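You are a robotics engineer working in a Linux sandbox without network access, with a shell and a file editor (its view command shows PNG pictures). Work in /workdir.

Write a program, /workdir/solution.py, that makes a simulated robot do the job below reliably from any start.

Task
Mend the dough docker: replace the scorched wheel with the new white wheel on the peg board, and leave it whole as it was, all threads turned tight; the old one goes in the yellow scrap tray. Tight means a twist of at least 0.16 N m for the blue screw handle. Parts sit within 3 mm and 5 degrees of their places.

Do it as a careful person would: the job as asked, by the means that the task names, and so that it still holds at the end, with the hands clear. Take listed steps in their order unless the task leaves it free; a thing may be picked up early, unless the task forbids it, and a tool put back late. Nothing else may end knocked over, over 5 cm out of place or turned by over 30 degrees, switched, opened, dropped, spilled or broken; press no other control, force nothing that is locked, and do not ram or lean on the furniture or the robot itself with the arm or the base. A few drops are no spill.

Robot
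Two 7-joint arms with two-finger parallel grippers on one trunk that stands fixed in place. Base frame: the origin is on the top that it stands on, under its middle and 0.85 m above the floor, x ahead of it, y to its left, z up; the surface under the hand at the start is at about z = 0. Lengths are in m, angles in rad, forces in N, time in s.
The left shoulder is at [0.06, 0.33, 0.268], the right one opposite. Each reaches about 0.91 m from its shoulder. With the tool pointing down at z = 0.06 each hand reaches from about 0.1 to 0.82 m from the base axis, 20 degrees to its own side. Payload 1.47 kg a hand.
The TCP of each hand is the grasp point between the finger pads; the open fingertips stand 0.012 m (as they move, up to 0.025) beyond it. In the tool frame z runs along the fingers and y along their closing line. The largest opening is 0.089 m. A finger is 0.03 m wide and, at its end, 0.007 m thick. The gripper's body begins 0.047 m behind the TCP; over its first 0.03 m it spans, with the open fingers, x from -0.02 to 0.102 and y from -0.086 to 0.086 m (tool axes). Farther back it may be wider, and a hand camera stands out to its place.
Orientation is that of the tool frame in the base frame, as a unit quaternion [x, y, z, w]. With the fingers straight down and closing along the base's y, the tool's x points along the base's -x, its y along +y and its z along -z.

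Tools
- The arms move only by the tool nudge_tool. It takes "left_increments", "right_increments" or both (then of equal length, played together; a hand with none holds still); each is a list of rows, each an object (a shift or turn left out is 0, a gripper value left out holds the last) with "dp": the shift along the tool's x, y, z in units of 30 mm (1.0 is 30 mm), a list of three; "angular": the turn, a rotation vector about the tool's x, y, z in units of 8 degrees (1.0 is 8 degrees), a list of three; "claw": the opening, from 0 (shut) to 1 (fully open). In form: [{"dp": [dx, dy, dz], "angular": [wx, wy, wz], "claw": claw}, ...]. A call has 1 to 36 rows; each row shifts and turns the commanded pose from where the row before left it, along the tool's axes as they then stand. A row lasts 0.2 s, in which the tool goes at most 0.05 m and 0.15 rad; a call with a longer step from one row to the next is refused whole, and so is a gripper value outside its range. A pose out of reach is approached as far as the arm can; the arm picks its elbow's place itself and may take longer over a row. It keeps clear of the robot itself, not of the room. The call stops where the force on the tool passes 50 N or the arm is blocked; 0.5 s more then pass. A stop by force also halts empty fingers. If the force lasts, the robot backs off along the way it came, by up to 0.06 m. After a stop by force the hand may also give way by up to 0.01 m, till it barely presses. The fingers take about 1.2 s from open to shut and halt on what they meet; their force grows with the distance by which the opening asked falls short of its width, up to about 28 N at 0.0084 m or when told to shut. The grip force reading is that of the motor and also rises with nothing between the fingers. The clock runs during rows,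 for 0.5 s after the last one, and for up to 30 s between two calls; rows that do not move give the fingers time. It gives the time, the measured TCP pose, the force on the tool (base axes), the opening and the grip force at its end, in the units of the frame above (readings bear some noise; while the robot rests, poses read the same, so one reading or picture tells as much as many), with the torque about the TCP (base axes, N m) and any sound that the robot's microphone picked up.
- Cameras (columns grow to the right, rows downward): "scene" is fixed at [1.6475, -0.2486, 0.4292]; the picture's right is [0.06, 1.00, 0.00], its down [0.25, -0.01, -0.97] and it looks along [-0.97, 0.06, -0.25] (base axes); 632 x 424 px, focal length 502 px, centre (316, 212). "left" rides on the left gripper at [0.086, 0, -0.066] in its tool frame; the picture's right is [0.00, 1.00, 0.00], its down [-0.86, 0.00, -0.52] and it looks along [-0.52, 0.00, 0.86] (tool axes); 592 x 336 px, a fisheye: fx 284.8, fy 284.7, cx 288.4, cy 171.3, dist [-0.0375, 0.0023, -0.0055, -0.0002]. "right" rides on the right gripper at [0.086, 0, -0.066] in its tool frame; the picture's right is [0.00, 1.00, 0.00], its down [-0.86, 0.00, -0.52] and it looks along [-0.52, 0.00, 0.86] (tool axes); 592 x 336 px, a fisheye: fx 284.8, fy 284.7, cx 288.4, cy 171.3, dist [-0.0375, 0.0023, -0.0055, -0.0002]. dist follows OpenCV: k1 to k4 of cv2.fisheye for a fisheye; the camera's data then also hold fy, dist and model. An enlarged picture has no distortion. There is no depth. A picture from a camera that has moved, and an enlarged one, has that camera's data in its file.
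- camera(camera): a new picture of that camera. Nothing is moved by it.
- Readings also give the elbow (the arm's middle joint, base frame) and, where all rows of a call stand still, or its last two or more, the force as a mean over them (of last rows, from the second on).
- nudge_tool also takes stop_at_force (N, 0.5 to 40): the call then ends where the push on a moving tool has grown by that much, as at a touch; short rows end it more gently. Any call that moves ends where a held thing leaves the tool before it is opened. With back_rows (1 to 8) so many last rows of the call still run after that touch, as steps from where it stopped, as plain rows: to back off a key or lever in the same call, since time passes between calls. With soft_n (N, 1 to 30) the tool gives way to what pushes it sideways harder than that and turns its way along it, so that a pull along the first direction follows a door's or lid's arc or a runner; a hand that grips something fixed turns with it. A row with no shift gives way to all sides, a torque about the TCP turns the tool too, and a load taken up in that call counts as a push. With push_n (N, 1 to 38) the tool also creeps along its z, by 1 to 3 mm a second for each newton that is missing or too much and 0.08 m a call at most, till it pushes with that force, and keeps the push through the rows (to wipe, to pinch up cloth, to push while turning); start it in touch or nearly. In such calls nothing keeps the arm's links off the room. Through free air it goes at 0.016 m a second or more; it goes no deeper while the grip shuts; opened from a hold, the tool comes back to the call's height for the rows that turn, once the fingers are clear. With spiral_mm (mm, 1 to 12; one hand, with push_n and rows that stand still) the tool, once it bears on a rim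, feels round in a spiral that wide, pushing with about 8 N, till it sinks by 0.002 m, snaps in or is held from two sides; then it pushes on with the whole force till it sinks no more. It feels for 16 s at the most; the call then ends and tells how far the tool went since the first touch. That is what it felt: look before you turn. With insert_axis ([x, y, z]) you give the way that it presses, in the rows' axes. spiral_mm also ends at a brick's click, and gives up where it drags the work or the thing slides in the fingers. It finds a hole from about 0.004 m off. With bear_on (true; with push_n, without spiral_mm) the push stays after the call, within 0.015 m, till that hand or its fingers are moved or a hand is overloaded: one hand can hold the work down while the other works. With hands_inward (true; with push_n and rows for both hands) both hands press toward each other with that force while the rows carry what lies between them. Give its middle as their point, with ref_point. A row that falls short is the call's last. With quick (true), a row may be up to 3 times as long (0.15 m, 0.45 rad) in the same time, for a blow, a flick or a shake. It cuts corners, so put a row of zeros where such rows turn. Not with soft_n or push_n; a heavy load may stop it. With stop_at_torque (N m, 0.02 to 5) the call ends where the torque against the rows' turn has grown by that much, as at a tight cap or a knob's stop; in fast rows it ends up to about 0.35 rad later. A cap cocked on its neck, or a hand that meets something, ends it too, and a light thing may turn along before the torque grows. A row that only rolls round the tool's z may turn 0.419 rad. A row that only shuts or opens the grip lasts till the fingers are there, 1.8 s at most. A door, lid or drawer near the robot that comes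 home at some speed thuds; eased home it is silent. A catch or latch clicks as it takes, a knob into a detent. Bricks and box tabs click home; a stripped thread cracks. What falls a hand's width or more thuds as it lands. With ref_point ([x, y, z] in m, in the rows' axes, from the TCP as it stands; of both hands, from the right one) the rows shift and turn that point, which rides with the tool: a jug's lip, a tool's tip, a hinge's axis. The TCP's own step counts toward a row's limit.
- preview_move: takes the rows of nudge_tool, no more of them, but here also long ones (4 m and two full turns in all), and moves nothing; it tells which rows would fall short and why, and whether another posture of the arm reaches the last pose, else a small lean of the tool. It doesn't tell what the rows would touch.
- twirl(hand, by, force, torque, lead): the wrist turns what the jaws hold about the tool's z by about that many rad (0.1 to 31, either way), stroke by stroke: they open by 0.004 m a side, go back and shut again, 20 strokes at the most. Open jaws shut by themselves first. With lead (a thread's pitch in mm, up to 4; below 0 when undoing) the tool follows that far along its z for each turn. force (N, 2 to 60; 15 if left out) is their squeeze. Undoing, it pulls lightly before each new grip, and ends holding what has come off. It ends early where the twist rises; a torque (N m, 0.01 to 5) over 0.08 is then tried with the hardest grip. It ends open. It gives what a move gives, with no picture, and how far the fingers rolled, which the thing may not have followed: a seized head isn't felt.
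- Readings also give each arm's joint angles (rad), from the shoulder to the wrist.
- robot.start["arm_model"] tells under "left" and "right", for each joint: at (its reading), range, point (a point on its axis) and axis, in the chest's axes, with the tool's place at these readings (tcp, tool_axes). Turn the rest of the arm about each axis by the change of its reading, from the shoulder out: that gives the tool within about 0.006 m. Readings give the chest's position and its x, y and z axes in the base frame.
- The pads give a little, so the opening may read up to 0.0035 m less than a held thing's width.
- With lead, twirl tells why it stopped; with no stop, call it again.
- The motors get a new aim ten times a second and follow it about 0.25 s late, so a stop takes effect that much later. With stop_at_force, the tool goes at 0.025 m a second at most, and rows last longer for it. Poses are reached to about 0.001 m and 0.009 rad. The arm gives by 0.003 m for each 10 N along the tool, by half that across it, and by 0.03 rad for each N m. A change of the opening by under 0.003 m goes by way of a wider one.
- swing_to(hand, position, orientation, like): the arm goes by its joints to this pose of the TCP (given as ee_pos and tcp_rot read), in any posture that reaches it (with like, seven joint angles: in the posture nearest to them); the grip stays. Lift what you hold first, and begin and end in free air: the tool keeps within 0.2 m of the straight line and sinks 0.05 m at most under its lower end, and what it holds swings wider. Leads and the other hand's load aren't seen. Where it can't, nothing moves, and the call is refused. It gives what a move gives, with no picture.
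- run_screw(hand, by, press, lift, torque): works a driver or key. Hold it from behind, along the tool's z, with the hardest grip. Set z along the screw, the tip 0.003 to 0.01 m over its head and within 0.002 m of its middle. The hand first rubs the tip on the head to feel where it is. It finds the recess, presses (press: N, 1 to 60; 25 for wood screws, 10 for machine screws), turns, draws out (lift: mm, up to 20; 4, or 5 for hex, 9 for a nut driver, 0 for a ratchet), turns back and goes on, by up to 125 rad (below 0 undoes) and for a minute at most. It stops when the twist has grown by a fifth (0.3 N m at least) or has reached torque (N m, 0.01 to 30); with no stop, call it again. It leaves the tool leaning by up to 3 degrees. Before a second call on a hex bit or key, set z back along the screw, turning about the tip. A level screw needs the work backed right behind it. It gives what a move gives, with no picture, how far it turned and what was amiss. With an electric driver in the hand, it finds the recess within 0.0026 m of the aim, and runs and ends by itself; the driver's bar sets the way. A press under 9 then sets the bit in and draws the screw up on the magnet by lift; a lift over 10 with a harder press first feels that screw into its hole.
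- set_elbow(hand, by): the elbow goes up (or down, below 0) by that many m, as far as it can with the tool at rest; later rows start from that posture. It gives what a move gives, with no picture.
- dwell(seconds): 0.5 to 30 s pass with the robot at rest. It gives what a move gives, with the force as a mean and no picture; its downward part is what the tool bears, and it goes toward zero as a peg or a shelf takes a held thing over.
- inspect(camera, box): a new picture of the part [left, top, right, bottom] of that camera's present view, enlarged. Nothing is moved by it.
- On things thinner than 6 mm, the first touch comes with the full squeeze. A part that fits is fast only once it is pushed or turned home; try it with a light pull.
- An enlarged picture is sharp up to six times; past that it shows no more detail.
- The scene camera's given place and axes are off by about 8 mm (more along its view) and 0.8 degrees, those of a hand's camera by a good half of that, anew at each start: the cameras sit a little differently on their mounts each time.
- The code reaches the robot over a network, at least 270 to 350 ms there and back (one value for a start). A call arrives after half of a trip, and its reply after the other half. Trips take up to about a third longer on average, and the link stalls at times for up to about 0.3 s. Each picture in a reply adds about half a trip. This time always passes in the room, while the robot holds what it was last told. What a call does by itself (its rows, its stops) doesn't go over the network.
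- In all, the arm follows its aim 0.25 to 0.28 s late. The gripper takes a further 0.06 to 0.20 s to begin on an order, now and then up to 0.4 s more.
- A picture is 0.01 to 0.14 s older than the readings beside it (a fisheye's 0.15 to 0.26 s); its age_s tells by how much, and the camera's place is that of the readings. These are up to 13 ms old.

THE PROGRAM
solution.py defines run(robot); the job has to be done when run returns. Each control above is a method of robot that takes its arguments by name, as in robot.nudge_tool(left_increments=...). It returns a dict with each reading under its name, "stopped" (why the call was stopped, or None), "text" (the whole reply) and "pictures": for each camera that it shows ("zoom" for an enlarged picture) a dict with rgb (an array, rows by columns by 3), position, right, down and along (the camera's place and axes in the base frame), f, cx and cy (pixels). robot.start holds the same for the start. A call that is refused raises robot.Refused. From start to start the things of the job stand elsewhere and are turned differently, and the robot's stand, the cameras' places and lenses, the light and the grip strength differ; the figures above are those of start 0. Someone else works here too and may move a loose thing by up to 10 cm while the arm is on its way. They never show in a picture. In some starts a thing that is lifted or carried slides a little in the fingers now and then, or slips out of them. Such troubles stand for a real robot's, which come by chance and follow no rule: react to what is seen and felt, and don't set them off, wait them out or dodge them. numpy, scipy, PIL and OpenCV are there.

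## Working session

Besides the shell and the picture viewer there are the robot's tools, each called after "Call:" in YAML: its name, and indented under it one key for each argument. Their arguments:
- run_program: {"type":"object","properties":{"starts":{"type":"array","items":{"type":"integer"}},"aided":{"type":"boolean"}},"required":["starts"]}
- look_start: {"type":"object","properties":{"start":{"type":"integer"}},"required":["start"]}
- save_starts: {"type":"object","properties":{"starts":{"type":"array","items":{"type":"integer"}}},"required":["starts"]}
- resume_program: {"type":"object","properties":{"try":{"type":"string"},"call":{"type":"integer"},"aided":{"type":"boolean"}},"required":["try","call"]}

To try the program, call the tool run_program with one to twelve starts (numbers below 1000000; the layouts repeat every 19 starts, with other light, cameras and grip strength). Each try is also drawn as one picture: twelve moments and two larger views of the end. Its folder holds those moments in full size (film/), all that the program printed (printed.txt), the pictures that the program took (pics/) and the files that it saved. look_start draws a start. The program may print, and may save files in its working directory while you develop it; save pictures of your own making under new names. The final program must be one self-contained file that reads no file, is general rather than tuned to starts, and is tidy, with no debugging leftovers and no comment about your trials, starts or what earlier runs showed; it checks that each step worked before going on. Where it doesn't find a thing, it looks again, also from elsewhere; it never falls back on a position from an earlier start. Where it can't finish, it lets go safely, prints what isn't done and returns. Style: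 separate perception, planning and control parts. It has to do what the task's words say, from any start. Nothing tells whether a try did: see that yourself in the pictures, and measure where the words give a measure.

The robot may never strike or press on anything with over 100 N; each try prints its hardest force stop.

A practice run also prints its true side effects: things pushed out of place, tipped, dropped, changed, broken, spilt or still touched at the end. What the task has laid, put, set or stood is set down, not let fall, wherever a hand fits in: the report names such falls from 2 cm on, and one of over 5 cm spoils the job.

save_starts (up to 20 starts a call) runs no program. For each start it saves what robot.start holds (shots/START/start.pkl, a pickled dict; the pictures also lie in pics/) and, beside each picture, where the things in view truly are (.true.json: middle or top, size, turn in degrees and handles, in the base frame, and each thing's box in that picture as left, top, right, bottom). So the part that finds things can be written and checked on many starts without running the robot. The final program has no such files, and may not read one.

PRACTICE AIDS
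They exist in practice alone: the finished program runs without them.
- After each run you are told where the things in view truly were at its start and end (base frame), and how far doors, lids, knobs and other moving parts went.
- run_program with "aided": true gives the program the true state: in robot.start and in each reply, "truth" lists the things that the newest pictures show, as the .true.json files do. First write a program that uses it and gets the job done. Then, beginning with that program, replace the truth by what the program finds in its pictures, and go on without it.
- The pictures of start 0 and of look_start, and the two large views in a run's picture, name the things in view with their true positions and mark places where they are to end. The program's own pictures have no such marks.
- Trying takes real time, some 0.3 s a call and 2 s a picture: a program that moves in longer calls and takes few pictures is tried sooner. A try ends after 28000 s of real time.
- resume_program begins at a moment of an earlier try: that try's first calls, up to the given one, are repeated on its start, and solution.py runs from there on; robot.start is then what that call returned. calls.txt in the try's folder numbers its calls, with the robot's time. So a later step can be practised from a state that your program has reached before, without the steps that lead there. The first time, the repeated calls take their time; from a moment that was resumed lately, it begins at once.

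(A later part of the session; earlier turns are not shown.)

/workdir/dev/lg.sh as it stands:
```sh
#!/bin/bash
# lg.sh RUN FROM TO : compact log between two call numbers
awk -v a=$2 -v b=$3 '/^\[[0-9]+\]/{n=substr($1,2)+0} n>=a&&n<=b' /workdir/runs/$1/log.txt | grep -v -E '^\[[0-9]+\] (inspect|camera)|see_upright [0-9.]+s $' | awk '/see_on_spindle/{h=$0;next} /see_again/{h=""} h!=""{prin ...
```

Call:
run_program:
  starts: [60,61,62,63,64,65,66,67,68,69,70,71]
  aided: true

```text
start 60: the program ran to its end; ended at 555 s after 209 calls; force stops 0; side effects: docker worn was dropped, not set down; picture: runs/017_start60/film.png
truly, at the start (base frame, m): white wheel middle [0.431, 0.021, 0.105], turned 135.0 degrees; white wheel middle [0.431, 0.021, 0.131], turned 135.0 degrees; white wheel middle [0.431, 0.021, 0.157], turned 135.0 degrees; white wheel middle [0.316, 0.076, 0.027], turned 142.0 degrees; white wheel middle [0.431, 0.021, 0.208], turned 135.0 degrees; steel collar middle [0.431, 0.021, 0.221], turned 135.0 degrees; blue screw handle middle [0.431, 0.021, 0.267], turned 135.0 degrees; scorched wheel middle [0.431, 0.021, 0.182], turned 135.0 degrees; docker scrap top [0.566, -0.127, 0.004], turned 135.0 degrees
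truly, at the end (base frame, m): white wheel middle [0.431, 0.021, 0.105], turned 137.0 degrees; red spacer middle [0.431, 0.021, 0.118], turned 137.0 degrees; white wheel middle [0.431, 0.021, 0.131], turned 137.0 degrees; red spacer middle [0.431, 0.021, 0.144], turned 137.0 degrees; white wheel middle [0.431, 0.021, 0.157], turned 137.0 degrees; red spacer middle [0.431, 0.021, 0.17], turned 137.0 degrees; white wheel middle [0.316, 0.076, 0.027], turned 142.0 degrees; red spacer middle [0.209, 0.099, 0.006], turned 107.0 degrees; white wheel middle [0.201, 0.019, 0.007], turned 90.0 degrees; steel collar middle [0.399, -0.121, 0.006], turned 92.0 degrees; blue screw handle middle [0.28, -0.082, 0.037], turned 165.0 degrees; scorched wheel middle [0.522, -0.114, 0.024], turned 60.0 degrees; docker scrap top [0.564, -0.127, 0.004], turned 135.0 degrees; tapered steel bowl middle [0.431, -0.445, 0.031], turned 135.0 degrees
Trying again: the scorched wheel slipped out of the right hand.
Trying again: the scorched wheel slipped out of the right hand.
Stopped: the scorched wheel is nowhere to be seen. Not done: putting the scorched wheel in the tray; putting the new wheel and the other rings on; screwing the handle tight.
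209 calls, 1564 s

start 61: the program ran to its end; ended at 927 s after 389 calls; force stops 0; side effects: none; picture: runs/017_start61/film.png
truly, at the start (base frame, m): white wheel middle [0.608, 0.057, 0.105], turned 135.0 degrees; red spacer middle [0.608, 0.057, 0.118], turned 135.0 degrees; white wheel middle [0.608, 0.057, 0.131], turned 135.0 degrees; red spacer middle [0.608, 0.057, 0.144], turned 135.0 degrees; white wheel middle [0.608, 0.057, 0.157], turned 135.0 degrees; red spacer middle [0.608, 0.057, 0.169], turned 135.0 degrees; white wheel middle [0.396, 0.099, 0.027], turned 118.0 degrees; red spacer middle [0.608, 0.057, 0.195], turned 135.0 degrees; white wheel middle [0.608, 0.057, 0.208], turned 135.0 degrees; steel collar middle [0.608, 0.057, 0.221], turned 135.0 degrees; blue screw handle middle [0.608, 0.057, 0.267], turned 135.0 degrees; scorched wheel middle [0.608, 0.057, 0.182], turned 135.0 degrees; docker scrap top [0.742, -0.092, 0.004], turned 135.0 degrees
truly, at the end (base frame, m): white wheel middle [0.608, 0.057, 0.105], turned 132.0 degrees; red spacer middle [0.608, 0.057, 0.118], turned 132.0 degrees; white wheel middle [0.608, 0.057, 0.131], turned 132.0 degrees; red spacer middle [0.608, 0.057, 0.144], turned 132.0 degrees; white wheel middle [0.608, 0.057, 0.157], turned 132.0 degrees; red spacer middle [0.608, 0.057, 0.169], turned 132.0 degrees; white wheel middle [0.608, 0.057, 0.182], turned 132.0 degrees; red spacer middle [0.609, 0.056, 0.195], turned 126.0 degrees; white wheel middle [0.608, 0.057, 0.208], turned 133.0 degrees; steel collar middle [0.609, 0.057, 0.221], turned 134.0 degrees; blue screw handle middle [0.608, 0.057, 0.267], turned -105.0 degrees; scorched wheel middle [0.742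, -0.091, 0.011], turned -60.0 degrees; docker scrap top [0.743, -0.092, 0.004], turned 135.0 degrees; syrup jug middle [0.163, -0.445, 0.05], turned -25.0 degrees
Trying again: the scorched wheel slipped out of the right hand.
Trying again: the spacer is not where it was.
Trying again: the handle slipped out of the left hand.
Trying again: the handle slipped out of the left hand.
The docker is mended.
389 calls, 2522 s

start 62: the program ran to its end; ended at 1024 s after 378 calls; force stops 0; side effects: docker worn was dropped, not set down; picture: runs/017_start62/film.png
truly, at the start (base frame, m): white wheel middle [0.431, 0.021, 0.105], turned 135.0 degrees; white wheel middle [0.431, 0.021, 0.131], turned 135.0 degrees; white wheel middle [0.431, 0.021, 0.157], turned 135.0 degrees; white wheel middle [0.317, 0.128, 0.027], turned 116.0 degrees; white wheel middle [0.431, 0.021, 0.208], turned 135.0 degrees; steel collar middle [0.431, 0.021, 0.221], turned 135.0 degrees; blue screw handle middle [0.431, 0.021, 0.267], turned 135.0 degrees; scorched wheel middle [0.431, 0.021, 0.182], turned 135.0 degrees; docker scrap top [0.566, -0.127, 0.004], turned 135.0 degrees; docker spindle middle [0.431, 0.021, 0.128], turned 135.0 degrees; peg board middle [0.317, 0.128, 0.015], turned 116.0 degrees
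truly, at the end (base frame, m): white wheel middle [0.431, 0.021, 0.105], turned 132.0 degrees; red spacer middle [0.431, 0.021, 0.118], turned 132.0 degrees; white wheel middle [0.431, 0.021, 0.131], turned 132.0 degrees; red spacer middle [0.431, 0.021, 0.144], turned 132.0 degrees; white wheel middle [0.431, 0.021, 0.157], turned 132.0 degrees; red spacer middle [0.431, 0.021, 0.169], turned 132.0 degrees; white wheel middle [0.432, 0.021, 0.182], turned 102.0 degrees; red spacer middle [0.431, 0.022, 0.195], turned 131.0 degrees; white wheel middle [0.432, 0.022, 0.208], turned 101.0 degrees; steel collar middle [0.432, 0.022, 0.221], turned 118.0 degrees; blue screw handle middle [0.431, 0.021, 0.267], turned -46.0 degrees; scorched wheel middle [0.563, -0.125, 0.011], turned -136.0 degrees; docker scrap top [0.563, -0.126, 0.004], turned 135.0 degrees; tapered steel bowl middle [0.431, -0.445, 0.031], turned 135.0 degrees
Trying again: the scorched wheel slipped out of the right hand.
Trying again: the scorched wheel slipped out of the right hand.
Trying again: the collar slipped out of the left hand.
Trying again: the collar slipped out of the left hand.
Trying again: the collar is not where it was.
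The docker is mended.
378 calls, 2822 s

start 63: the program ran to its end; ended at 464 s after 181 calls; force stops 0; side effects: none; picture: runs/017_start63/film.png
truly, at the start (base frame, m): white wheel middle [0.467, -0.014, 0.105], turned 135.0 degrees; white wheel middle [0.467, -0.014, 0.131], turned 135.0 degrees; white wheel middle [0.467, -0.014, 0.157], turned 135.0 degrees; red spacer middle [0.467, -0.014, 0.169], turned 135.0 degrees; white wheel middle [0.281, -0.001, 0.027], turned 99.0 degrees; red spacer middle [0.467, -0.014, 0.195], turned 135.0 degrees; white wheel middle [0.467, -0.014, 0.208], turned 135.0 degrees; steel collar middle [0.467, -0.014, 0.221], turned 135.0 degrees; blue screw handle middle [0.467, -0.014, 0.267], turned 135.0 degrees; scorched wheel middle [0.467, -0.014, 0.182], turned 135.0 degrees; docker scrap top [0.601, -0.163, 0.004], turned 135.0 degrees; docker spindle middle [0.467, -0.014, 0.128], turned 135.0 degrees; pastry brush middle [0.269, -0.226, 0.005], turned 147.0 degrees
truly, at the end (base frame, m): white wheel middle [0.467, -0.014, 0.105], turned 137.0 degrees; red spacer middle [0.467, -0.014, 0.118], turned 137.0 degrees; white wheel middle [0.467, -0.014, 0.131], turned 137.0 degrees; red spacer middle [0.467, -0.014, 0.144], turned 137.0 degrees; white wheel middle [0.467, -0.014, 0.157], turned 137.0 degrees; red spacer middle [0.467, -0.014, 0.169], turned 137.0 degrees; white wheel middle [0.281, -0.001, 0.027], turned 99.0 degrees; red spacer middle [0.466, -0.015, 0.195], turned 150.0 degrees; white wheel middle [0.281, 0.12, 0.007], turned 120.0 degrees; steel collar middle [0.361, 0.081, 0.006], turned 137.0 degrees; blue screw handle middle [0.341, -0.14, 0.037], turned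 165.0 degrees; scorched wheel middle [0.467, -0.014, 0.182], turned 137.0 degrees; docker scrap top [0.601, -0.163, 0.004], turned 135.0 degrees; pastry brush middle [0.269, -0.226, 0.005], turned 147.0 degrees
Trying again: the spacer slipped out of the left hand.
Trying again: the spacer is not where it was.
Trying again: the right camera does not show the white wheel.
Trying again: the right camera does not show the white wheel.
Trying again: the right camera does not show the white wheel.
Trying again: the right camera does not show the white wheel.
Trying again: the right camera does not show the white wheel.
Trying again: the right camera does not show the white wheel.
Trying again: the right camera does not show the white wheel.
Trying again: the right camera does not show the white wheel.
Stopped: the spacer gives too much trouble. Not done: taking off the parts above the scorched wheel; putting the scorched wheel in the tray; putting the new wheel and the other rings on; screwing the handle tight.
181 calls, 1344 s

start 64: the program ran to its end; ended at 843 s after 376 calls; force stops 0; side effects: none; picture: runs/017_start64/film.png
truly, at the start (base frame, m): white wheel middle [0.431, 0.021, 0.105], turned 135.0 degrees; red spacer middle [0.431, 0.021, 0.118], turned 135.0 degrees; white wheel middle [0.431, 0.021, 0.131], turned 135.0 degrees; red spacer middle [0.431, 0.021, 0.144], turned 135.0 degrees; white wheel middle [0.431, 0.021, 0.157], turned 135.0 degrees; red spacer middle [0.431, 0.021, 0.169], turned 135.0 degrees; white wheel middle [0.26, 0.209, 0.027], turned 118.0 degrees; red spacer middle [0.431, 0.021, 0.195], turned 135.0 degrees; white wheel middle [0.431, 0.021, 0.208], turned 135.0 degrees; steel collar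 middle [0.431, 0.021, 0.221], turned 135.0 degrees; blue screw handle middle [0.431, 0.021, 0.267], turned 135.0 degrees; scorched wheel middle [0.431, 0.021, 0.182], turned 135.0 degrees; docker scrap top [0.566, -0.127, 0.004], turned 135.0 degrees; docker spindle middle [0.431, 0.021, 0.128], turned 135.0 degrees; pastry brush middle [0.233, -0.191, 0.005], turned 147.0 degrees
truly, at the end (base frame, m): white wheel middle [0.431, 0.021, 0.105], turned 132.0 degrees; red spacer middle [0.431, 0.021, 0.118], turned 132.0 degrees; white wheel middle [0.431, 0.021, 0.131], turned 132.0 degrees; red spacer middle [0.431, 0.021, 0.144], turned 132.0 degrees; white wheel middle [0.431, 0.021, 0.157], turned 132.0 degrees; red spacer middle [0.431, 0.021, 0.169], turned 132.0 degrees; white wheel middle [0.432, 0.022, 0.182], turned 102.0 degrees; red spacer middle [0.432, 0.021, 0.195], turned 114.0 degrees; white wheel middle [0.432, 0.022, 0.208], turned 133.0 degrees; steel collar middle [0.432, 0.021, 0.221], turned 117.0 degrees; blue screw handle middle [0.431, 0.021, 0.267], turned -45.0 degrees; scorched wheel middle [0.565, -0.126, 0.011], turned -120.0 degrees; docker scrap top [0.566, -0.127, 0.004], turned 135.0 degrees; tapered steel bowl middle [0.431, -0.445, 0.031], turned 135.0 degrees
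Trying again: the scorched wheel slipped out of the right hand.
Trying again: the right hand does not come to its place.
Trying again: the handle slipped out of the left hand.
The docker is mended.
376 calls, 2378 s

start 65: the program ran to its end; ended at 850 s after 370 calls; force stops 0; side effects: none; picture: runs/017_start65/film.png
truly, at the start (base frame, m): white wheel middle [0.608, 0.057, 0.105], turned 135.0 degrees; red spacer middle [0.608, 0.057, 0.118], turned 135.0 degrees; white wheel middle [0.608, 0.057, 0.131], turned 135.0 degrees; red spacer middle [0.608, 0.057, 0.144], turned 135.0 degrees; white wheel middle [0.608, 0.057, 0.157], turned 135.0 degrees; red spacer middle [0.608, 0.057, 0.169], turned 135.0 degrees; white wheel middle [0.432, 0.032, 0.027], turned 134.0 degrees; red spacer middle [0.608, 0.057, 0.195], turned 135.0 degrees; white wheel middle [0.608, 0.057, 0.208], turned 135.0 degrees; steel collar middle [0.608, 0.057, 0.221], turned 135.0 degrees; blue screw handle middle [0.608, 0.057, 0.267], turned 135.0 degrees; scorched wheel middle [0.608, 0.057, 0.182], turned 135.0 degrees; docker scrap top [0.742, -0.092, 0.004], turned 135.0 degrees
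truly, at the end (base frame, m): white wheel middle [0.609, 0.056, 0.105], turned 130.0 degrees; red spacer middle [0.609, 0.056, 0.118], turned 130.0 degrees; white wheel middle [0.609, 0.056, 0.131], turned 130.0 degrees; red spacer middle [0.609, 0.056, 0.144], turned 130.0 degrees; white wheel middle [0.609, 0.056, 0.157], turned 130.0 degrees; red spacer middle [0.609, 0.056, 0.169], turned 130.0 degrees; white wheel middle [0.608, 0.057, 0.182], turned -108.0 degrees; red spacer middle [0.608, 0.056, 0.195], turned -170.0 degrees; white wheel middle [0.608, 0.057, 0.208], turned 163.0 degrees; steel collar middle [0.608, 0.057, 0.221], turned 88.0 degrees; blue screw handle middle [0.608, 0.057, 0.267], turned 14.0 degrees; scorched wheel middle [0.747, -0.089, 0.011], turned -58.0 degrees; docker scrap top [0.75, -0.092, 0.004], turned 134.0 degrees; syrup jug middle [0.163, -0.445, 0.05], turned -25.0 degrees
Trying again: the collar slipped out of the left hand.
Trying again: the scorched wheel slipped out of the right hand.
Trying again: the scorched wheel slipped out of the right hand.
Trying again: the white wheel slipped out of the left hand.
Trying again: the white wheel is not where it was.
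The docker is mended.
370 calls, 2403 s

start 66: the program ran to its end; ended at 898 s after 361 calls; force stops 0; side effects: none; picture: runs/017_start66/film.png
truly, at the start (base frame, m): white wheel middle [0.467, -0.014, 0.105], turned 135.0 degrees; red spacer middle [0.467, -0.014, 0.118], turned 135.0 degrees; white wheel middle [0.467, -0.014, 0.131], turned 135.0 degrees; red spacer middle [0.467, -0.014, 0.144], turned 135.0 degrees; white wheel middle [0.467, -0.014, 0.157], turned 135.0 degrees; red spacer middle [0.467, -0.014, 0.169], turned 135.0 degrees; white wheel middle [0.317, 0.159, 0.027], turned 162.0 degrees; red spacer middle [0.467, -0.014, 0.195], turned 135.0 degrees; white wheel middle [0.467, -0.014, 0.208], turned 135.0 degrees; steel collar middle [0.467, -0.014, 0.221], turned 135.0 degrees; blue screw handle middle [0.467, -0.014, 0.267], turned 135.0 degrees; scorched wheel middle [0.467, -0.014, 0.182], turned 135.0 degrees; docker scrap top [0.601, -0.163, 0.004], turned 135.0 degrees; docker spindle middle [0.467, -0.014, 0.128], turned 135.0 degrees
truly, at the end (base frame, m): white wheel middle [0.467, -0.014, 0.105], turned 132.0 degrees; red spacer middle [0.467, -0.014, 0.118], turned 132.0 degrees; white wheel middle [0.467, -0.014, 0.131], turned 132.0 degrees; red spacer middle [0.467, -0.014, 0.144], turned 132.0 degrees; white wheel middle [0.467, -0.014, 0.157], turned 132.0 degrees; red spacer middle [0.467, -0.014, 0.169], turned 132.0 degrees; white wheel middle [0.466, -0.014, 0.182], turned 162.0 degrees; red spacer middle [0.466, -0.014, 0.195], turned 116.0 degrees; white wheel middle [0.466, -0.014, 0.208], turned 133.0 degrees; steel collar middle [0.467, -0.014, 0.221], turned 135.0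 degrees; blue screw handle middle [0.467, -0.014, 0.267], turned -107.0 degrees; scorched wheel middle [0.614, -0.182, 0.011], turned -57.0 degrees; docker scrap top [0.614, -0.181, 0.004], turned 135.0 degrees; pastry brush middle [0.269, -0.226, 0.005], turned 147.0 degrees
Trying again: the collar slipped out of the left hand.
Trying again: the scorched wheel slipped out of the right hand.
Trying again: the scorched wheel slipped out of the right hand.
Trying again: the collar slipped out of the left hand.
The docker is mended.
361 calls, 2448 s

start 67: the program ran to its end; ended at 750 s after 245 calls; force stops 0; side effects: docker worn was dropped, not set down; picture: runs/017_start67/film.png
truly, at the start (base frame, m): white wheel middle [0.608, 0.057, 0.105], turned 135.0 degrees; white wheel middle [0.608, 0.057, 0.131], turned 135.0 degrees; white wheel middle [0.608, 0.057, 0.157], turned 135.0 degrees; red spacer middle [0.608, 0.057, 0.169], turned 135.0 degrees; white wheel middle [0.442, 0.152, 0.027], turned 160.0 degrees; red spacer middle [0.608, 0.057, 0.195], turned 135.0 degrees; white wheel middle [0.608, 0.057, 0.208], turned 135.0 degrees; steel collar middle [0.608, 0.057, 0.221], turned 135.0 degrees; blue screw handle middle [0.608, 0.057, 0.267], turned 135.0 degrees; scorched wheel middle [0.608, 0.057, 0.182], turned 135.0 degrees; docker scrap top [0.742, -0.092, 0.004], turned 135.0 degrees
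truly, at the end (base frame, m): white wheel middle [0.608, 0.057, 0.105], turned 137.0 degrees; red spacer middle [0.608, 0.057, 0.118], turned 137.0 degrees; white wheel middle [0.608, 0.057, 0.131], turned 137.0 degrees; red spacer middle [0.608, 0.057, 0.144], turned 137.0 degrees; white wheel middle [0.608, 0.057, 0.157], turned 137.0 degrees; red spacer middle [0.608, 0.057, 0.17], turned 137.0 degrees; white wheel middle [0.442, 0.152, 0.027], turned 160.0 degrees; red spacer middle [0.289, 0.0, 0.006], turned 145.0 degrees; white wheel middle [0.329, 0.13, 0.007], turned 120.0 degrees; steel collar middle [0.35, 0.051, 0.006], turned 66.0 degrees; blue screw handle middle [0.45, -0.029, 0.037], turned 179.0 degrees; scorched wheel middle [0.883, -0.308, 0.01], turned 37.0 degrees; docker scrap top [0.743, -0.092, 0.004], turned 135.0 degrees; syrup jug middle [0.163, -0.445, 0.05], turned -25.0 degrees
Trying again: the collar slipped out of the left hand.
Trying again: the spacer slipped out of the left hand.
Trying again: the scorched wheel slipped out of the right hand.
Looking from elsewhere: the right hand cannot rise.
Stopped: the scorched wheel is nowhere to be seen. Not done: putting the scorched wheel in the tray; putting the new wheel and the other rings on; screwing the handle tight.
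245 calls, 1817 s

start 68: the program ran to its end; ended at 1003 s after 403 calls; force stops 1, the hardest at 50 N; side effects: dry cloth was pushed out of place; picture: runs/017_start68/film.png
truly, at the start (base frame, m): white wheel middle [0.431, -0.05, 0.105], turned 135.0 degrees; red spacer middle [0.431, -0.05, 0.118], turned 135.0 degrees; white wheel middle [0.431, -0.05, 0.131], turned 135.0 degrees; red spacer middle [0.431, -0.05, 0.144], turned 135.0 degrees; white wheel middle [0.431, -0.05, 0.157], turned 135.0 degrees; red spacer middle [0.431, -0.05, 0.169], turned 135.0 degrees; white wheel middle [0.295, 0.005, 0.027], turned 107.0 degrees; red spacer middle [0.431, -0.05, 0.195], turned 135.0 degrees; white wheel middle [0.431, -0.05, 0.208], turned 135.0 degrees; steel collar middle [0.431, -0.05, 0.221], turned 135.0 degrees; blue screw handle middle [0.431, -0.05, 0.267], turned 135.0 degrees; scorched wheel middle [0.431, -0.05, 0.182], turned 135.0 degrees; docker scrap top [0.566, -0.198, 0.004], turned 135.0 degrees
truly, at the end (base frame, m): white wheel middle [0.431, -0.05, 0.105], turned 132.0 degrees; white wheel middle [0.431, -0.05, 0.131], turned 132.0 degrees; red spacer middle [0.431, -0.05, 0.144], turned 132.0 degrees; white wheel middle [0.431, -0.05, 0.157], turned 132.0 degrees; red spacer middle [0.431, -0.05, 0.169], turned 132.0 degrees; white wheel middle [0.432, -0.049, 0.182], turned 102.0 degrees; red spacer middle [0.432, -0.049, 0.195], turned 117.0 degrees; white wheel middle [0.432, -0.049, 0.208], turned 104.0 degrees; steel collar middle [0.431, -0.049, 0.221], turned 149.0 degrees; blue screw handle middle [0.431, -0.049, 0.267], turned 16.0 degrees; scorched wheel middle [0.567, -0.196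, 0.011], turned 90.0 degrees; docker scrap top [0.569, -0.197, 0.004], turned 135.0 degrees; pastry brush middle [0.233, -0.262, 0.005], turned 147.0 degrees
Trying again: the scorched wheel slipped out of the right hand.
Looking from elsewhere: the right hand was stopped.
Looking from elsewhere: the right hand does not get to its place.
Trying again: the fingers met something on their way to the scorched wheel.
Trying again: the scorched wheel slipped out of the right hand.
Trying again: the right hand finds no steady aim.
Trying again: the fingers met something on their way to the scorched wheel.
Trying again: the right hand has no stance for that.
The docker is mended.
403 calls, 2694 s

start 69: the program ran to its end; ended at 944 s after 405 calls; force stops 0; side effects: none; picture: runs/017_start69/film.png
truly, at the start (base frame, m): white wheel middle [0.608, 0.057, 0.105], turned 135.0 degrees; red spacer middle [0.608, 0.057, 0.118], turned 135.0 degrees; white wheel middle [0.608, 0.057, 0.131], turned 135.0 degrees; red spacer middle [0.608, 0.057, 0.144], turned 135.0 degrees; white wheel middle [0.608, 0.057, 0.157], turned 135.0 degrees; red spacer middle [0.608, 0.057, 0.169], turned 135.0 degrees; white wheel middle [0.437, 0.087, 0.027], turned 138.0 degrees; red spacer middle [0.608, 0.057, 0.195], turned 135.0 degrees; white wheel middle [0.608, 0.057, 0.208], turned 135.0 degrees; steel collar middle [0.608, 0.057, 0.221], turned 135.0 degrees; blue screw handle middle [0.608, 0.057, 0.267], turned 135.0 degrees; scorched wheel middle [0.608, 0.057, 0.182], turned 135.0 degrees; docker scrap top [0.742, -0.092, 0.004], turned 135.0 degrees
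truly, at the end (base frame, m): white wheel middle [0.608, 0.057, 0.105], turned 132.0 degrees; red spacer middle [0.608, 0.057, 0.118], turned 132.0 degrees; white wheel middle [0.608, 0.057, 0.131], turned 132.0 degrees; red spacer middle [0.608, 0.057, 0.144], turned 132.0 degrees; white wheel middle [0.608, 0.057, 0.157], turned 132.0 degrees; red spacer middle [0.608, 0.057, 0.169], turned 132.0 degrees; white wheel middle [0.609, 0.056, 0.182], turned 132.0 degrees; red spacer middle [0.609, 0.057, 0.195], turned 82.0 degrees; white wheel middle [0.608, 0.057, 0.208], turned 132.0 degrees; steel collar middle [0.608, 0.057, 0.221], turned 147.0 degrees; blue screw handle middle [0.608, 0.057, 0.267], turned 15.0 degrees; scorched wheel middle [0.738, -0.09, 0.011], turned 0.0 degrees; docker scrap top [0.744, -0.09, 0.004], turned 132.0 degrees; syrup jug middle [0.163, -0.445, 0.05], turned -25.0 degrees
Trying again: the scorched wheel slipped out of the right hand.
Trying again: the fingers met something on their way to the scorched wheel.
Trying again: the fingers met something on their way to the scorched wheel.
Trying again: the spacer slipped out of the left hand.
Trying again: the handle slipped out of the left hand.
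Trying again: the handle has met something on its way down.
Trying again: the handle slipped out of the left hand.
The docker is mended.
405 calls, 2500 s

start 70: the program ran to its end; ended at 931 s after 421 calls; force stops 0; side effects: none; picture: runs/017_start70/film.png
truly, at the start (base frame, m): white wheel middle [0.537, -0.014, 0.105], turned 135.0 degrees; white wheel middle [0.537, -0.014, 0.131], turned 135.0 degrees; white wheel middle [0.537, -0.014, 0.157], turned 135.0 degrees; white wheel middle [0.366, 0.027, 0.027], turned 152.0 degrees; white wheel middle [0.537, -0.014, 0.208], turned 135.0 degrees; steel collar middle [0.537, -0.014, 0.221], turned 135.0 degrees; blue screw handle middle [0.537, -0.014, 0.267], turned 135.0 degrees; scorched wheel middle [0.537, -0.014, 0.182], turned 135.0 degrees; docker scrap top [0.672, -0.163, 0.004], turned 135.0 degrees
truly, at the end (base frame, m): white wheel middle [0.537, -0.014, 0.105], turned 132.0 degrees; red spacer middle [0.537, -0.014, 0.118], turned 132.0 degrees; white wheel middle [0.537, -0.014, 0.131], turned 132.0 degrees; red spacer middle [0.537, -0.014, 0.144], turned 132.0 degrees; white wheel middle [0.537, -0.014, 0.157], turned 132.0 degrees; red spacer middle [0.537, -0.014, 0.169], turned 132.0 degrees; white wheel middle [0.537, -0.014, 0.182], turned 163.0 degrees; red spacer middle [0.538, -0.014, 0.195], turned 13.0 degrees; white wheel middle [0.538, -0.014, 0.208], turned 133.0 degrees; steel collar middle [0.538, -0.014, 0.221], turned 132.0 degrees; blue screw handle middle [0.537, -0.014, 0.267], turned -43.0 degrees; scorched wheel middle [0.666, -0.159, 0.011], turned 117.0 degrees; docker scrap top [0.673, -0.164, 0.004], turned 135.0 degrees
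Trying again: the spacer slipped out of the left hand.
Trying again: the scorched wheel slipped out of the right hand.
Trying again: the spacer slipped out of the left hand.
Trying again: the spacer is not where it was.
Trying again: the handle slipped out of the left hand.
The docker is mended.
421 calls, 2483 s

start 71: the program ran to its end; ended at 629 s after 213 calls; force stops 1, the hardest at 50 N; side effects: docker worn was dropped, not set down; picture: runs/017_start71/film.png
truly, at the start (base frame, m): white wheel middle [0.608, 0.057, 0.105], turned 135.0 degrees; red spacer middle [0.608, 0.057, 0.118], turned 135.0 degrees; white wheel middle [0.608, 0.057, 0.131], turned 135.0 degrees; red spacer middle [0.608, 0.057, 0.144], turned 135.0 degrees; white wheel middle [0.608, 0.057, 0.157], turned 135.0 degrees; red spacer middle [0.608, 0.057, 0.169], turned 135.0 degrees; white wheel middle [0.401, 0.076, 0.027], turned 96.0 degrees; red spacer middle [0.608, 0.057, 0.195], turned 135.0 degrees; white wheel middle [0.608, 0.057, 0.208], turned 135.0 degrees; steel collar middle [0.608, 0.057, 0.221], turned 135.0 degrees; blue screw handle middle [0.608, 0.057, 0.267], turned 135.0 degrees; scorched wheel middle [0.608, 0.057, 0.182], turned 135.0 degrees; docker scrap top [0.742, -0.092, 0.004], turned 135.0 degrees; pastry brush middle [0.41, -0.156, 0.005], turned 147.0 degrees
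truly, at the end (base frame, m): white wheel middle [0.608, 0.057, 0.105], turned 137.0 degrees; red spacer middle [0.608, 0.057, 0.118], turned 137.0 degrees; white wheel middle [0.608, 0.057, 0.131], turned 137.0 degrees; red spacer middle [0.608, 0.057, 0.144], turned 137.0 degrees; white wheel middle [0.608, 0.057, 0.157], turned 137.0 degrees; red spacer middle [0.608, 0.057, 0.17], turned 136.0 degrees; white wheel middle [0.401, 0.076, 0.027], turned 96.0 degrees; white wheel middle [0.421, 0.189, 0.007], turned 150.0 degrees; steel collar middle [0.491, 0.14, 0.006], turned 137.0 degrees; blue screw handle middle [0.451, -0.06, 0.037], turned 180.0 degrees; scorched wheel middle [0.699, -0.086, 0.022], turned 125.0 degrees; docker scrap top [0.742, -0.092, 0.004], turned 135.0 degrees; syrup jug middle [0.163, -0.445, 0.05], turned -25.0 degrees
Trying again: the scorched wheel slipped out of the right hand.
Trying again: the scorched wheel slipped out of the right hand.
Trying again: the scorched wheel is not where it was.
Looking from elsewhere: the right hand was stopped.
Stopped: the scorched wheel is nowhere to be seen. Not done: putting the scorched wheel in the tray; putting the new wheel and the other rings on; screwing the handle tight.
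213 calls, 1728 s
```

```bash
cd /workdir; for s in 60 62 63 67 68 71; do echo "== $s"; grep -n -E '^DROP|Trying|Looking|Stopped|== (drag|make_room)' runs/017_start$s/log.txt | awk -F: '{print $1": "$2 $3}' | cut -c1-120; done; n=$(grep -B3 -m1 '^DROP' runs/017_start60/log.txt | grep -o '^\[[0-9]*' | tail -1 | tr -d '['); dev/lg.sh 017_start60 $n $((n+45)) 200
```

```text
== 60
212: DROP scorched wheel at 0.5553 -0.1150 0.1125 rel 0.125 -0.136 0.112
215: Trying again the scorched wheel slipped out of the right hand.
233: == make_room scorched wheel
234: == drag scorched wheel
272: DROP scorched wheel at 0.5611 -0.1275 0.0849 rel 0.131 -0.148 0.085
275: Trying again the scorched wheel slipped out of the right hand.
333: Stopped the scorched wheel is nowhere to be seen. Not done
== 62
211: DROP scorched wheel at 0.5531 -0.1217 0.1125 rel 0.122 -0.144 0.112
214: Trying again the scorched wheel slipped out of the right hand.
243: DROP scorched wheel at 0.5495 -0.1294 0.0295 rel 0.118 -0.151 0.030
246: Trying again the scorched wheel slipped out of the right hand.
415: Trying again the collar slipped out of the left hand.
443: Trying again the collar slipped out of the left hand.
468: Trying again the collar is not where it was.
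== 63
158: DROP spacer at 0.4362 -0.0248 0.2679 rel -0.031 -0.011 0.268
161: Trying again the spacer slipped out of the left hand.
196: Trying again the spacer is not where it was.
222: Trying again the right camera does not show the white wheel.
232: Trying again the right camera does not show the white wheel.
242: Trying again the right camera does not show the white wheel.
252: Trying again the right camera does not show the white wheel.
262: Trying again the right camera does not show the white wheel.
272: Trying again the right camera does not show the white wheel.
282: Trying again the right camera does not show the white wheel.
292: Trying again the right camera does not show the white wheel.
293: Stopped the spacer gives too much trouble. Not done
== 67
103: DROP collar at 0.5105 0.0543 0.2741 rel -0.098 -0.003 0.274
106: Trying again the collar slipped out of the left hand.
201: DROP spacer at 0.5137 0.0406 0.2663 rel -0.094 -0.017 0.266
204: Trying again the spacer slipped out of the left hand.
279: DROP scorched wheel at 0.7277 -0.0934 0.1840 rel 0.120 -0.151 0.184
282: Trying again the scorched wheel slipped out of the right hand.
291: Looking from elsewhere the right hand cannot rise.
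399: Stopped the scorched wheel is nowhere to be seen. Not done
== 68
215: DROP scorched wheel at 0.4757 -0.0996 0.2714 rel 0.044 -0.051 0.271
218: Trying again the scorched wheel slipped out of the right hand.
228: Looking from elsewhere the right hand was stopped.
249: Looking from elsewhere the right hand does not get to its place.
286: Trying again the fingers met something on their way to the scorched wheel.
303: DROP scorched wheel at 0.5636 -0.2362 0.0856 rel 0.132 -0.188 0.086
306: Trying again the scorched wheel slipped out of the right hand.
341: Trying again the right hand finds no steady aim.
350: Trying again the fingers met something on their way to the scorched wheel.
358: Trying again the right hand has no stance for that.
361: == make_room scorched wheel
362: == drag scorched wheel
== 71
210: DROP scorched wheel at 0.7000 -0.0884 0.2011 rel 0.091 -0.144 0.201
213: Trying again the scorched wheel slipped out of the right hand.
243: DROP scorched wheel at 0.6845 -0.0909 0.0516 rel 0.076 -0.147 0.052
246: Trying again the scorched wheel slipped out of the right hand.
263: == make_room scorched wheel
264: == drag scorched wheel
269: Trying again the scorched wheel is not where it was.
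292: Looking from elsewhere the right hand was stopped.
341: Stopped the scorched wheel is nowhere to be seen. Not done
148 r take.feel n18 p .4302 .0214 .2888 y-28 w .0544 f -0.2 -0.8 -0.7 tz 0.06  
== put_in_tray right
DROP scorched wheel at .5553 -.1150 .1125 rel 0.125 -0.136 0.112
149 r cross.follow n12 p .5644 -.1265 .1041 y-47 w .0670 f 0.1 0.4 0.0 tz 0.01  ['heard: thud']
150 r cross.follow n3 p .5645 -.1273 .1032 y-47 w .0670 f -0.1 -0.1 -0.1 tz 0.04  
Trying again: the scorched wheel slipped out of the right hand.
== recover scorched wheel
151 r recover.open n1 p .5645 -.1273 .1032 y-47 w .0691 f -0.2 0.1 -0.1 tz -0.03  
152 r rise.follow n5 p .5648 -.1262 .1789 y-47 w .0691 f -0.1 -0.1 0.5 tz 0.00  
== search scorched wheel
153 r cross.follow n9 p .5938 -.1807 .4019 y-60 p-20 w .0691 f -0.2 0.0 0.9 tz 0.01  
 see_upright ['scorched wheel q 0.52 p .5927 -.1385 .0065 yaw -1 err -1.3 -0.5 -4.5 yaw 1', 'scorched wheel q 0.37 p .5915 -.1389 .0069 tilt 0.0 yaw 7 err -2.5 -0.9 -4.1 yaw 9 ttilt 0']
 see_dropped ['scorched wheel q 0.52 p .5927 -.1385 .0065 yaw -1 err -1.3 -0.5 -4.5 yaw 1', 'scorched wheel q 0.37 p .5915 -.1389 .0069 tilt 0.0 yaw 7 err -2.5 -0.9 -4.1 yaw 9 ttilt 0']
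155 r cross.follow n11 p .6021 -.1566 .1170 y-60 w .0691 f 0.4 -0.1 -0.5 tz -0.01  
 see_dropped ['scorched wheel q 0.66 p .5932 -.1386 .0108 yaw 28 err -0.8 -0.6 -0.2 yaw 0', 'scorched wheel q 0.66 p .5932 -.1386 .0108 tilt 0.0 yaw -2 err -0.8 -0.6 -0.2 yaw 0 ttilt 0']
 see_any_way scorched wheel q 0.66 p .5932 -.1386 .0108 yaw 28 err -0.8 -0.6 -0.2 yaw 0
 shows_hole True
 spikes_present [28, 88, 118, 208, 238, 298]
 sightings ['scrap tray q 0.87 p .5641 -.1276 .0123 yaw 135 err -1.9 -0.6 -0.7 yaw 0']
== make_room scorched wheel
== drag scorched wheel
158 r drag.open n1 p .6022 -.1566 .1170 y-60 w .0000 f -0.1 0.2 0.0 tz -0.02  
159 r cross.follow n3 p .5926 -.1381 .1166 y-60 w .0000 f -0.2 0.2 -0.0 tz 0.00  
 see_again scorched wheel q 0.74 p .5932 -.1391 .0109 yaw 28 err -0.8 -1.1 -0.1 yaw 0
161 r settle.follow n5 p .5924 -.1398 .0623 y-60 w .0000 f 0.2 -0.0 -0.3 tz 0.02  
162 r drag.feel n18 p .5939 -.1390 .0424 y-60 w .0000 f -0.4 -0.3 0.9 tz -0.02 STOP F 
163 r make_room.drag n20 p .5664 -.1288 .0423 y-60 w .0000 f 0.8 -0.5 3.0 tz 0.03  
164 r rise.follow n5 p .5668 -.1284 .1157 y-60 w .0000 f -0.4 -0.3 0.2 tz -0.01  
165 r cross.follow n3 p .5749 -.1470 .1202 y-60 w .0000 f 0.1 -0.1 0.4 tz 0.02  
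 see_dropped ['scorched wheel q 0.71 p .5653 -.1282 .0107 yaw 29 err -0.7 -0.2 -0.3 yaw 1', 'scorched wheel q 0.71 p .5653 -.1282 .0107 tilt 0.0 yaw -1 err -0.7 -0.2 -0.3 yaw 1 ttilt 0']
 see_any_way scorched wheel q 0.71 p .5653 -.1282 .0107 yaw 29 err -0.7 -0.2 -0.3 yaw 1
 shows_hole True
 spikes_present [29, 89, 119, 209, 239, 299]
 sightings ['scrap tray q 0.96 p .5639 -.1275 .0124 yaw 135 err -2.1 -0.5 -0.6 yaw 0']
== take scorched wheel
168 r take.open n1 p .5747 -.1478 .1199 y-60 w .0692 f -0.1 0.1 0.1 tz -0.02  
169 r cross.follow n17 p .5652 -.1278 .1043 y-167 w .0692 f -0.1 0.1 -0.1 tz 0.00  
 see_again scorched wheel q 0.76 p .5659 -.1277 .0107 yaw 29 err -0.1 0.3 -0.3 yaw 1
171 r take.feel n16 p .5658 -.1281 .0280 y-167 w .0692 f -0.4 0.3 -0.5 tz -0.01  
 see_again scorched wheel q 0.79 p .5661 -.1278 .0109 yaw 29 err 0.1 0.2 -0.1 yaw 1
173 r take.grip n1 p .5658 -.1280 .0284 y-167 w .0541 f -0.0 -0.1 0.1 tz 0.01  
174 r take.feel n15 p .5660 -.1277 .1031 y-167 w .0541 f 0.7 0.7 -0.9 tz 0.03  
== put_in_tray right
175 r cross.follow n19 p .5643 -.1284 .1024 y-45 w .0541 f -0.0 -0.2 -0.1 tz 0.01  
176 r rise.follow n4 p .5630 -.1283 .1419 y-45 w .0541 f 0.3 -0.1 -0.2 tz -0.01  
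 sightings ['scrap tray q 0.72 p .5604 -.1277 .0137 yaw 136 err -5.6 -0.7 0.7 yaw 1']
 see_in_hand scorched wheel q 0.75 p .0017 -.0002 .0179 tilt 3.2 yaw 152 err -1.3 -0.1 0.1 yaw 0 ttilt 3 slid 1.3 -0.2 0.4
DROP scorched wheel at .5611 -.1275 .0849 rel 0.131 -0.148 0.085
179 r settle.follow n3 p .5622 -.1266 .0851 y-44 p2 w .0660 f 0.2 -0.8 0.3 tz 0.02  
180 r settle.follow n3 p .5618 -.1269 .0846 y-44 p2 w .0660 f -0.1 -0.1 0.0 tz -0.03  
Trying again: the scorched wheel slipped out of the right hand.
== recover scorched wheel
181 r recover.open n1 p .5618 -.1269 .0846 y-44 p2 w .0688 f -0.1 -0.1 0.2 tz 0.01  
182 r rise.follow n5 p .5622 -.1276 .1593 y-44 p3 w .0688 f -0.2 -0.2 0.1 tz 0.00  
== search scorched wheel
183 r cross.follow n10 p .5921 -.1774 .4030 y-60 p-20 w .0688 f -0.5 -0.1 0.7 tz -0.03  
 see_upright ['scorched wheel q 0.15 p .5186 -.1085 .0069 yaw -1 err -3.4 5.5 -17.1 yaw -1 ttilt 90', 'scorched wheel q 0.15 p .5186 -.1085 .0069 tilt 0.0 yaw -1 err -3.4 5.5 -17.1 yaw -1 ttilt 90']
 see_dropped ['scorched wheel q 0.15 p .5186 -.1085 .0069 yaw -1 err -3.4 5.5 -17.1 yaw -1 ttilt 90', 'scorched wheel q 0.15 p .5186 -.1085 .0069 tilt 0.0 yaw -1 err -3.4 5.5 -17.1 yaw -1 ttilt 90']
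185 r cross.follow n11 p .5720 -.1480 .1179 y-60 w .0688 f 0.1 0.1 -0.6 tz 0.03  
 see_dropped []
 see_any_way scorched wheel q 0.00 p .5618 -.1269 .0069 yaw 0 err 39.8 -12.9 -17.1 yaw -0 ttilt 90
187 r cross.follow n15 p .5120 -.1546 .4047 y-150 p-20 w .0688 f -0.1 -0.0 0.0 tz -0.01  
 see_upright ['scorched wheel q 0.23 p .3262 .0570 .0068 yaw 2 err -195.8 171.0 -17.2 yaw 2 ttilt 90', 'scorched wheel q 0.22 p .3289 .0563 .0068 tilt 0.0 yaw 9 err -193.1 170.3 -17.2 yaw 9 ttilt 90']
 see_dropped ['scorched wheel q 0.23 p .3262 .0570 .0068 yaw 2 err -195.8 171.0 -17.2 yaw 2 ttilt 90', 'scorched wheel q 0.22 p .3289 .0563 .0068 tilt 0.0 yaw 9 err -193.1 170.3 -17.2 yaw 9 ttilt 90',
189 r cross.follow n9 p .7282 -.1570 .4036 y-150 p-20 w .0688 f 0.2 0.1 -0.0 tz -0.01  
 see_upright []
 see_dropped []
191 r cross.follow n26 p .5966 -.0209 .3460 y-30 p20 w .0688 f 0.4 -0.1 -0.2 tz 0.02  
 see_upright []
 see_dropped []
193 r cross.follow n22 p .5993 .0329 .4058 y-120 p-20 w .0688 f 0.1 0.7 0.6 tz -0.01  
```

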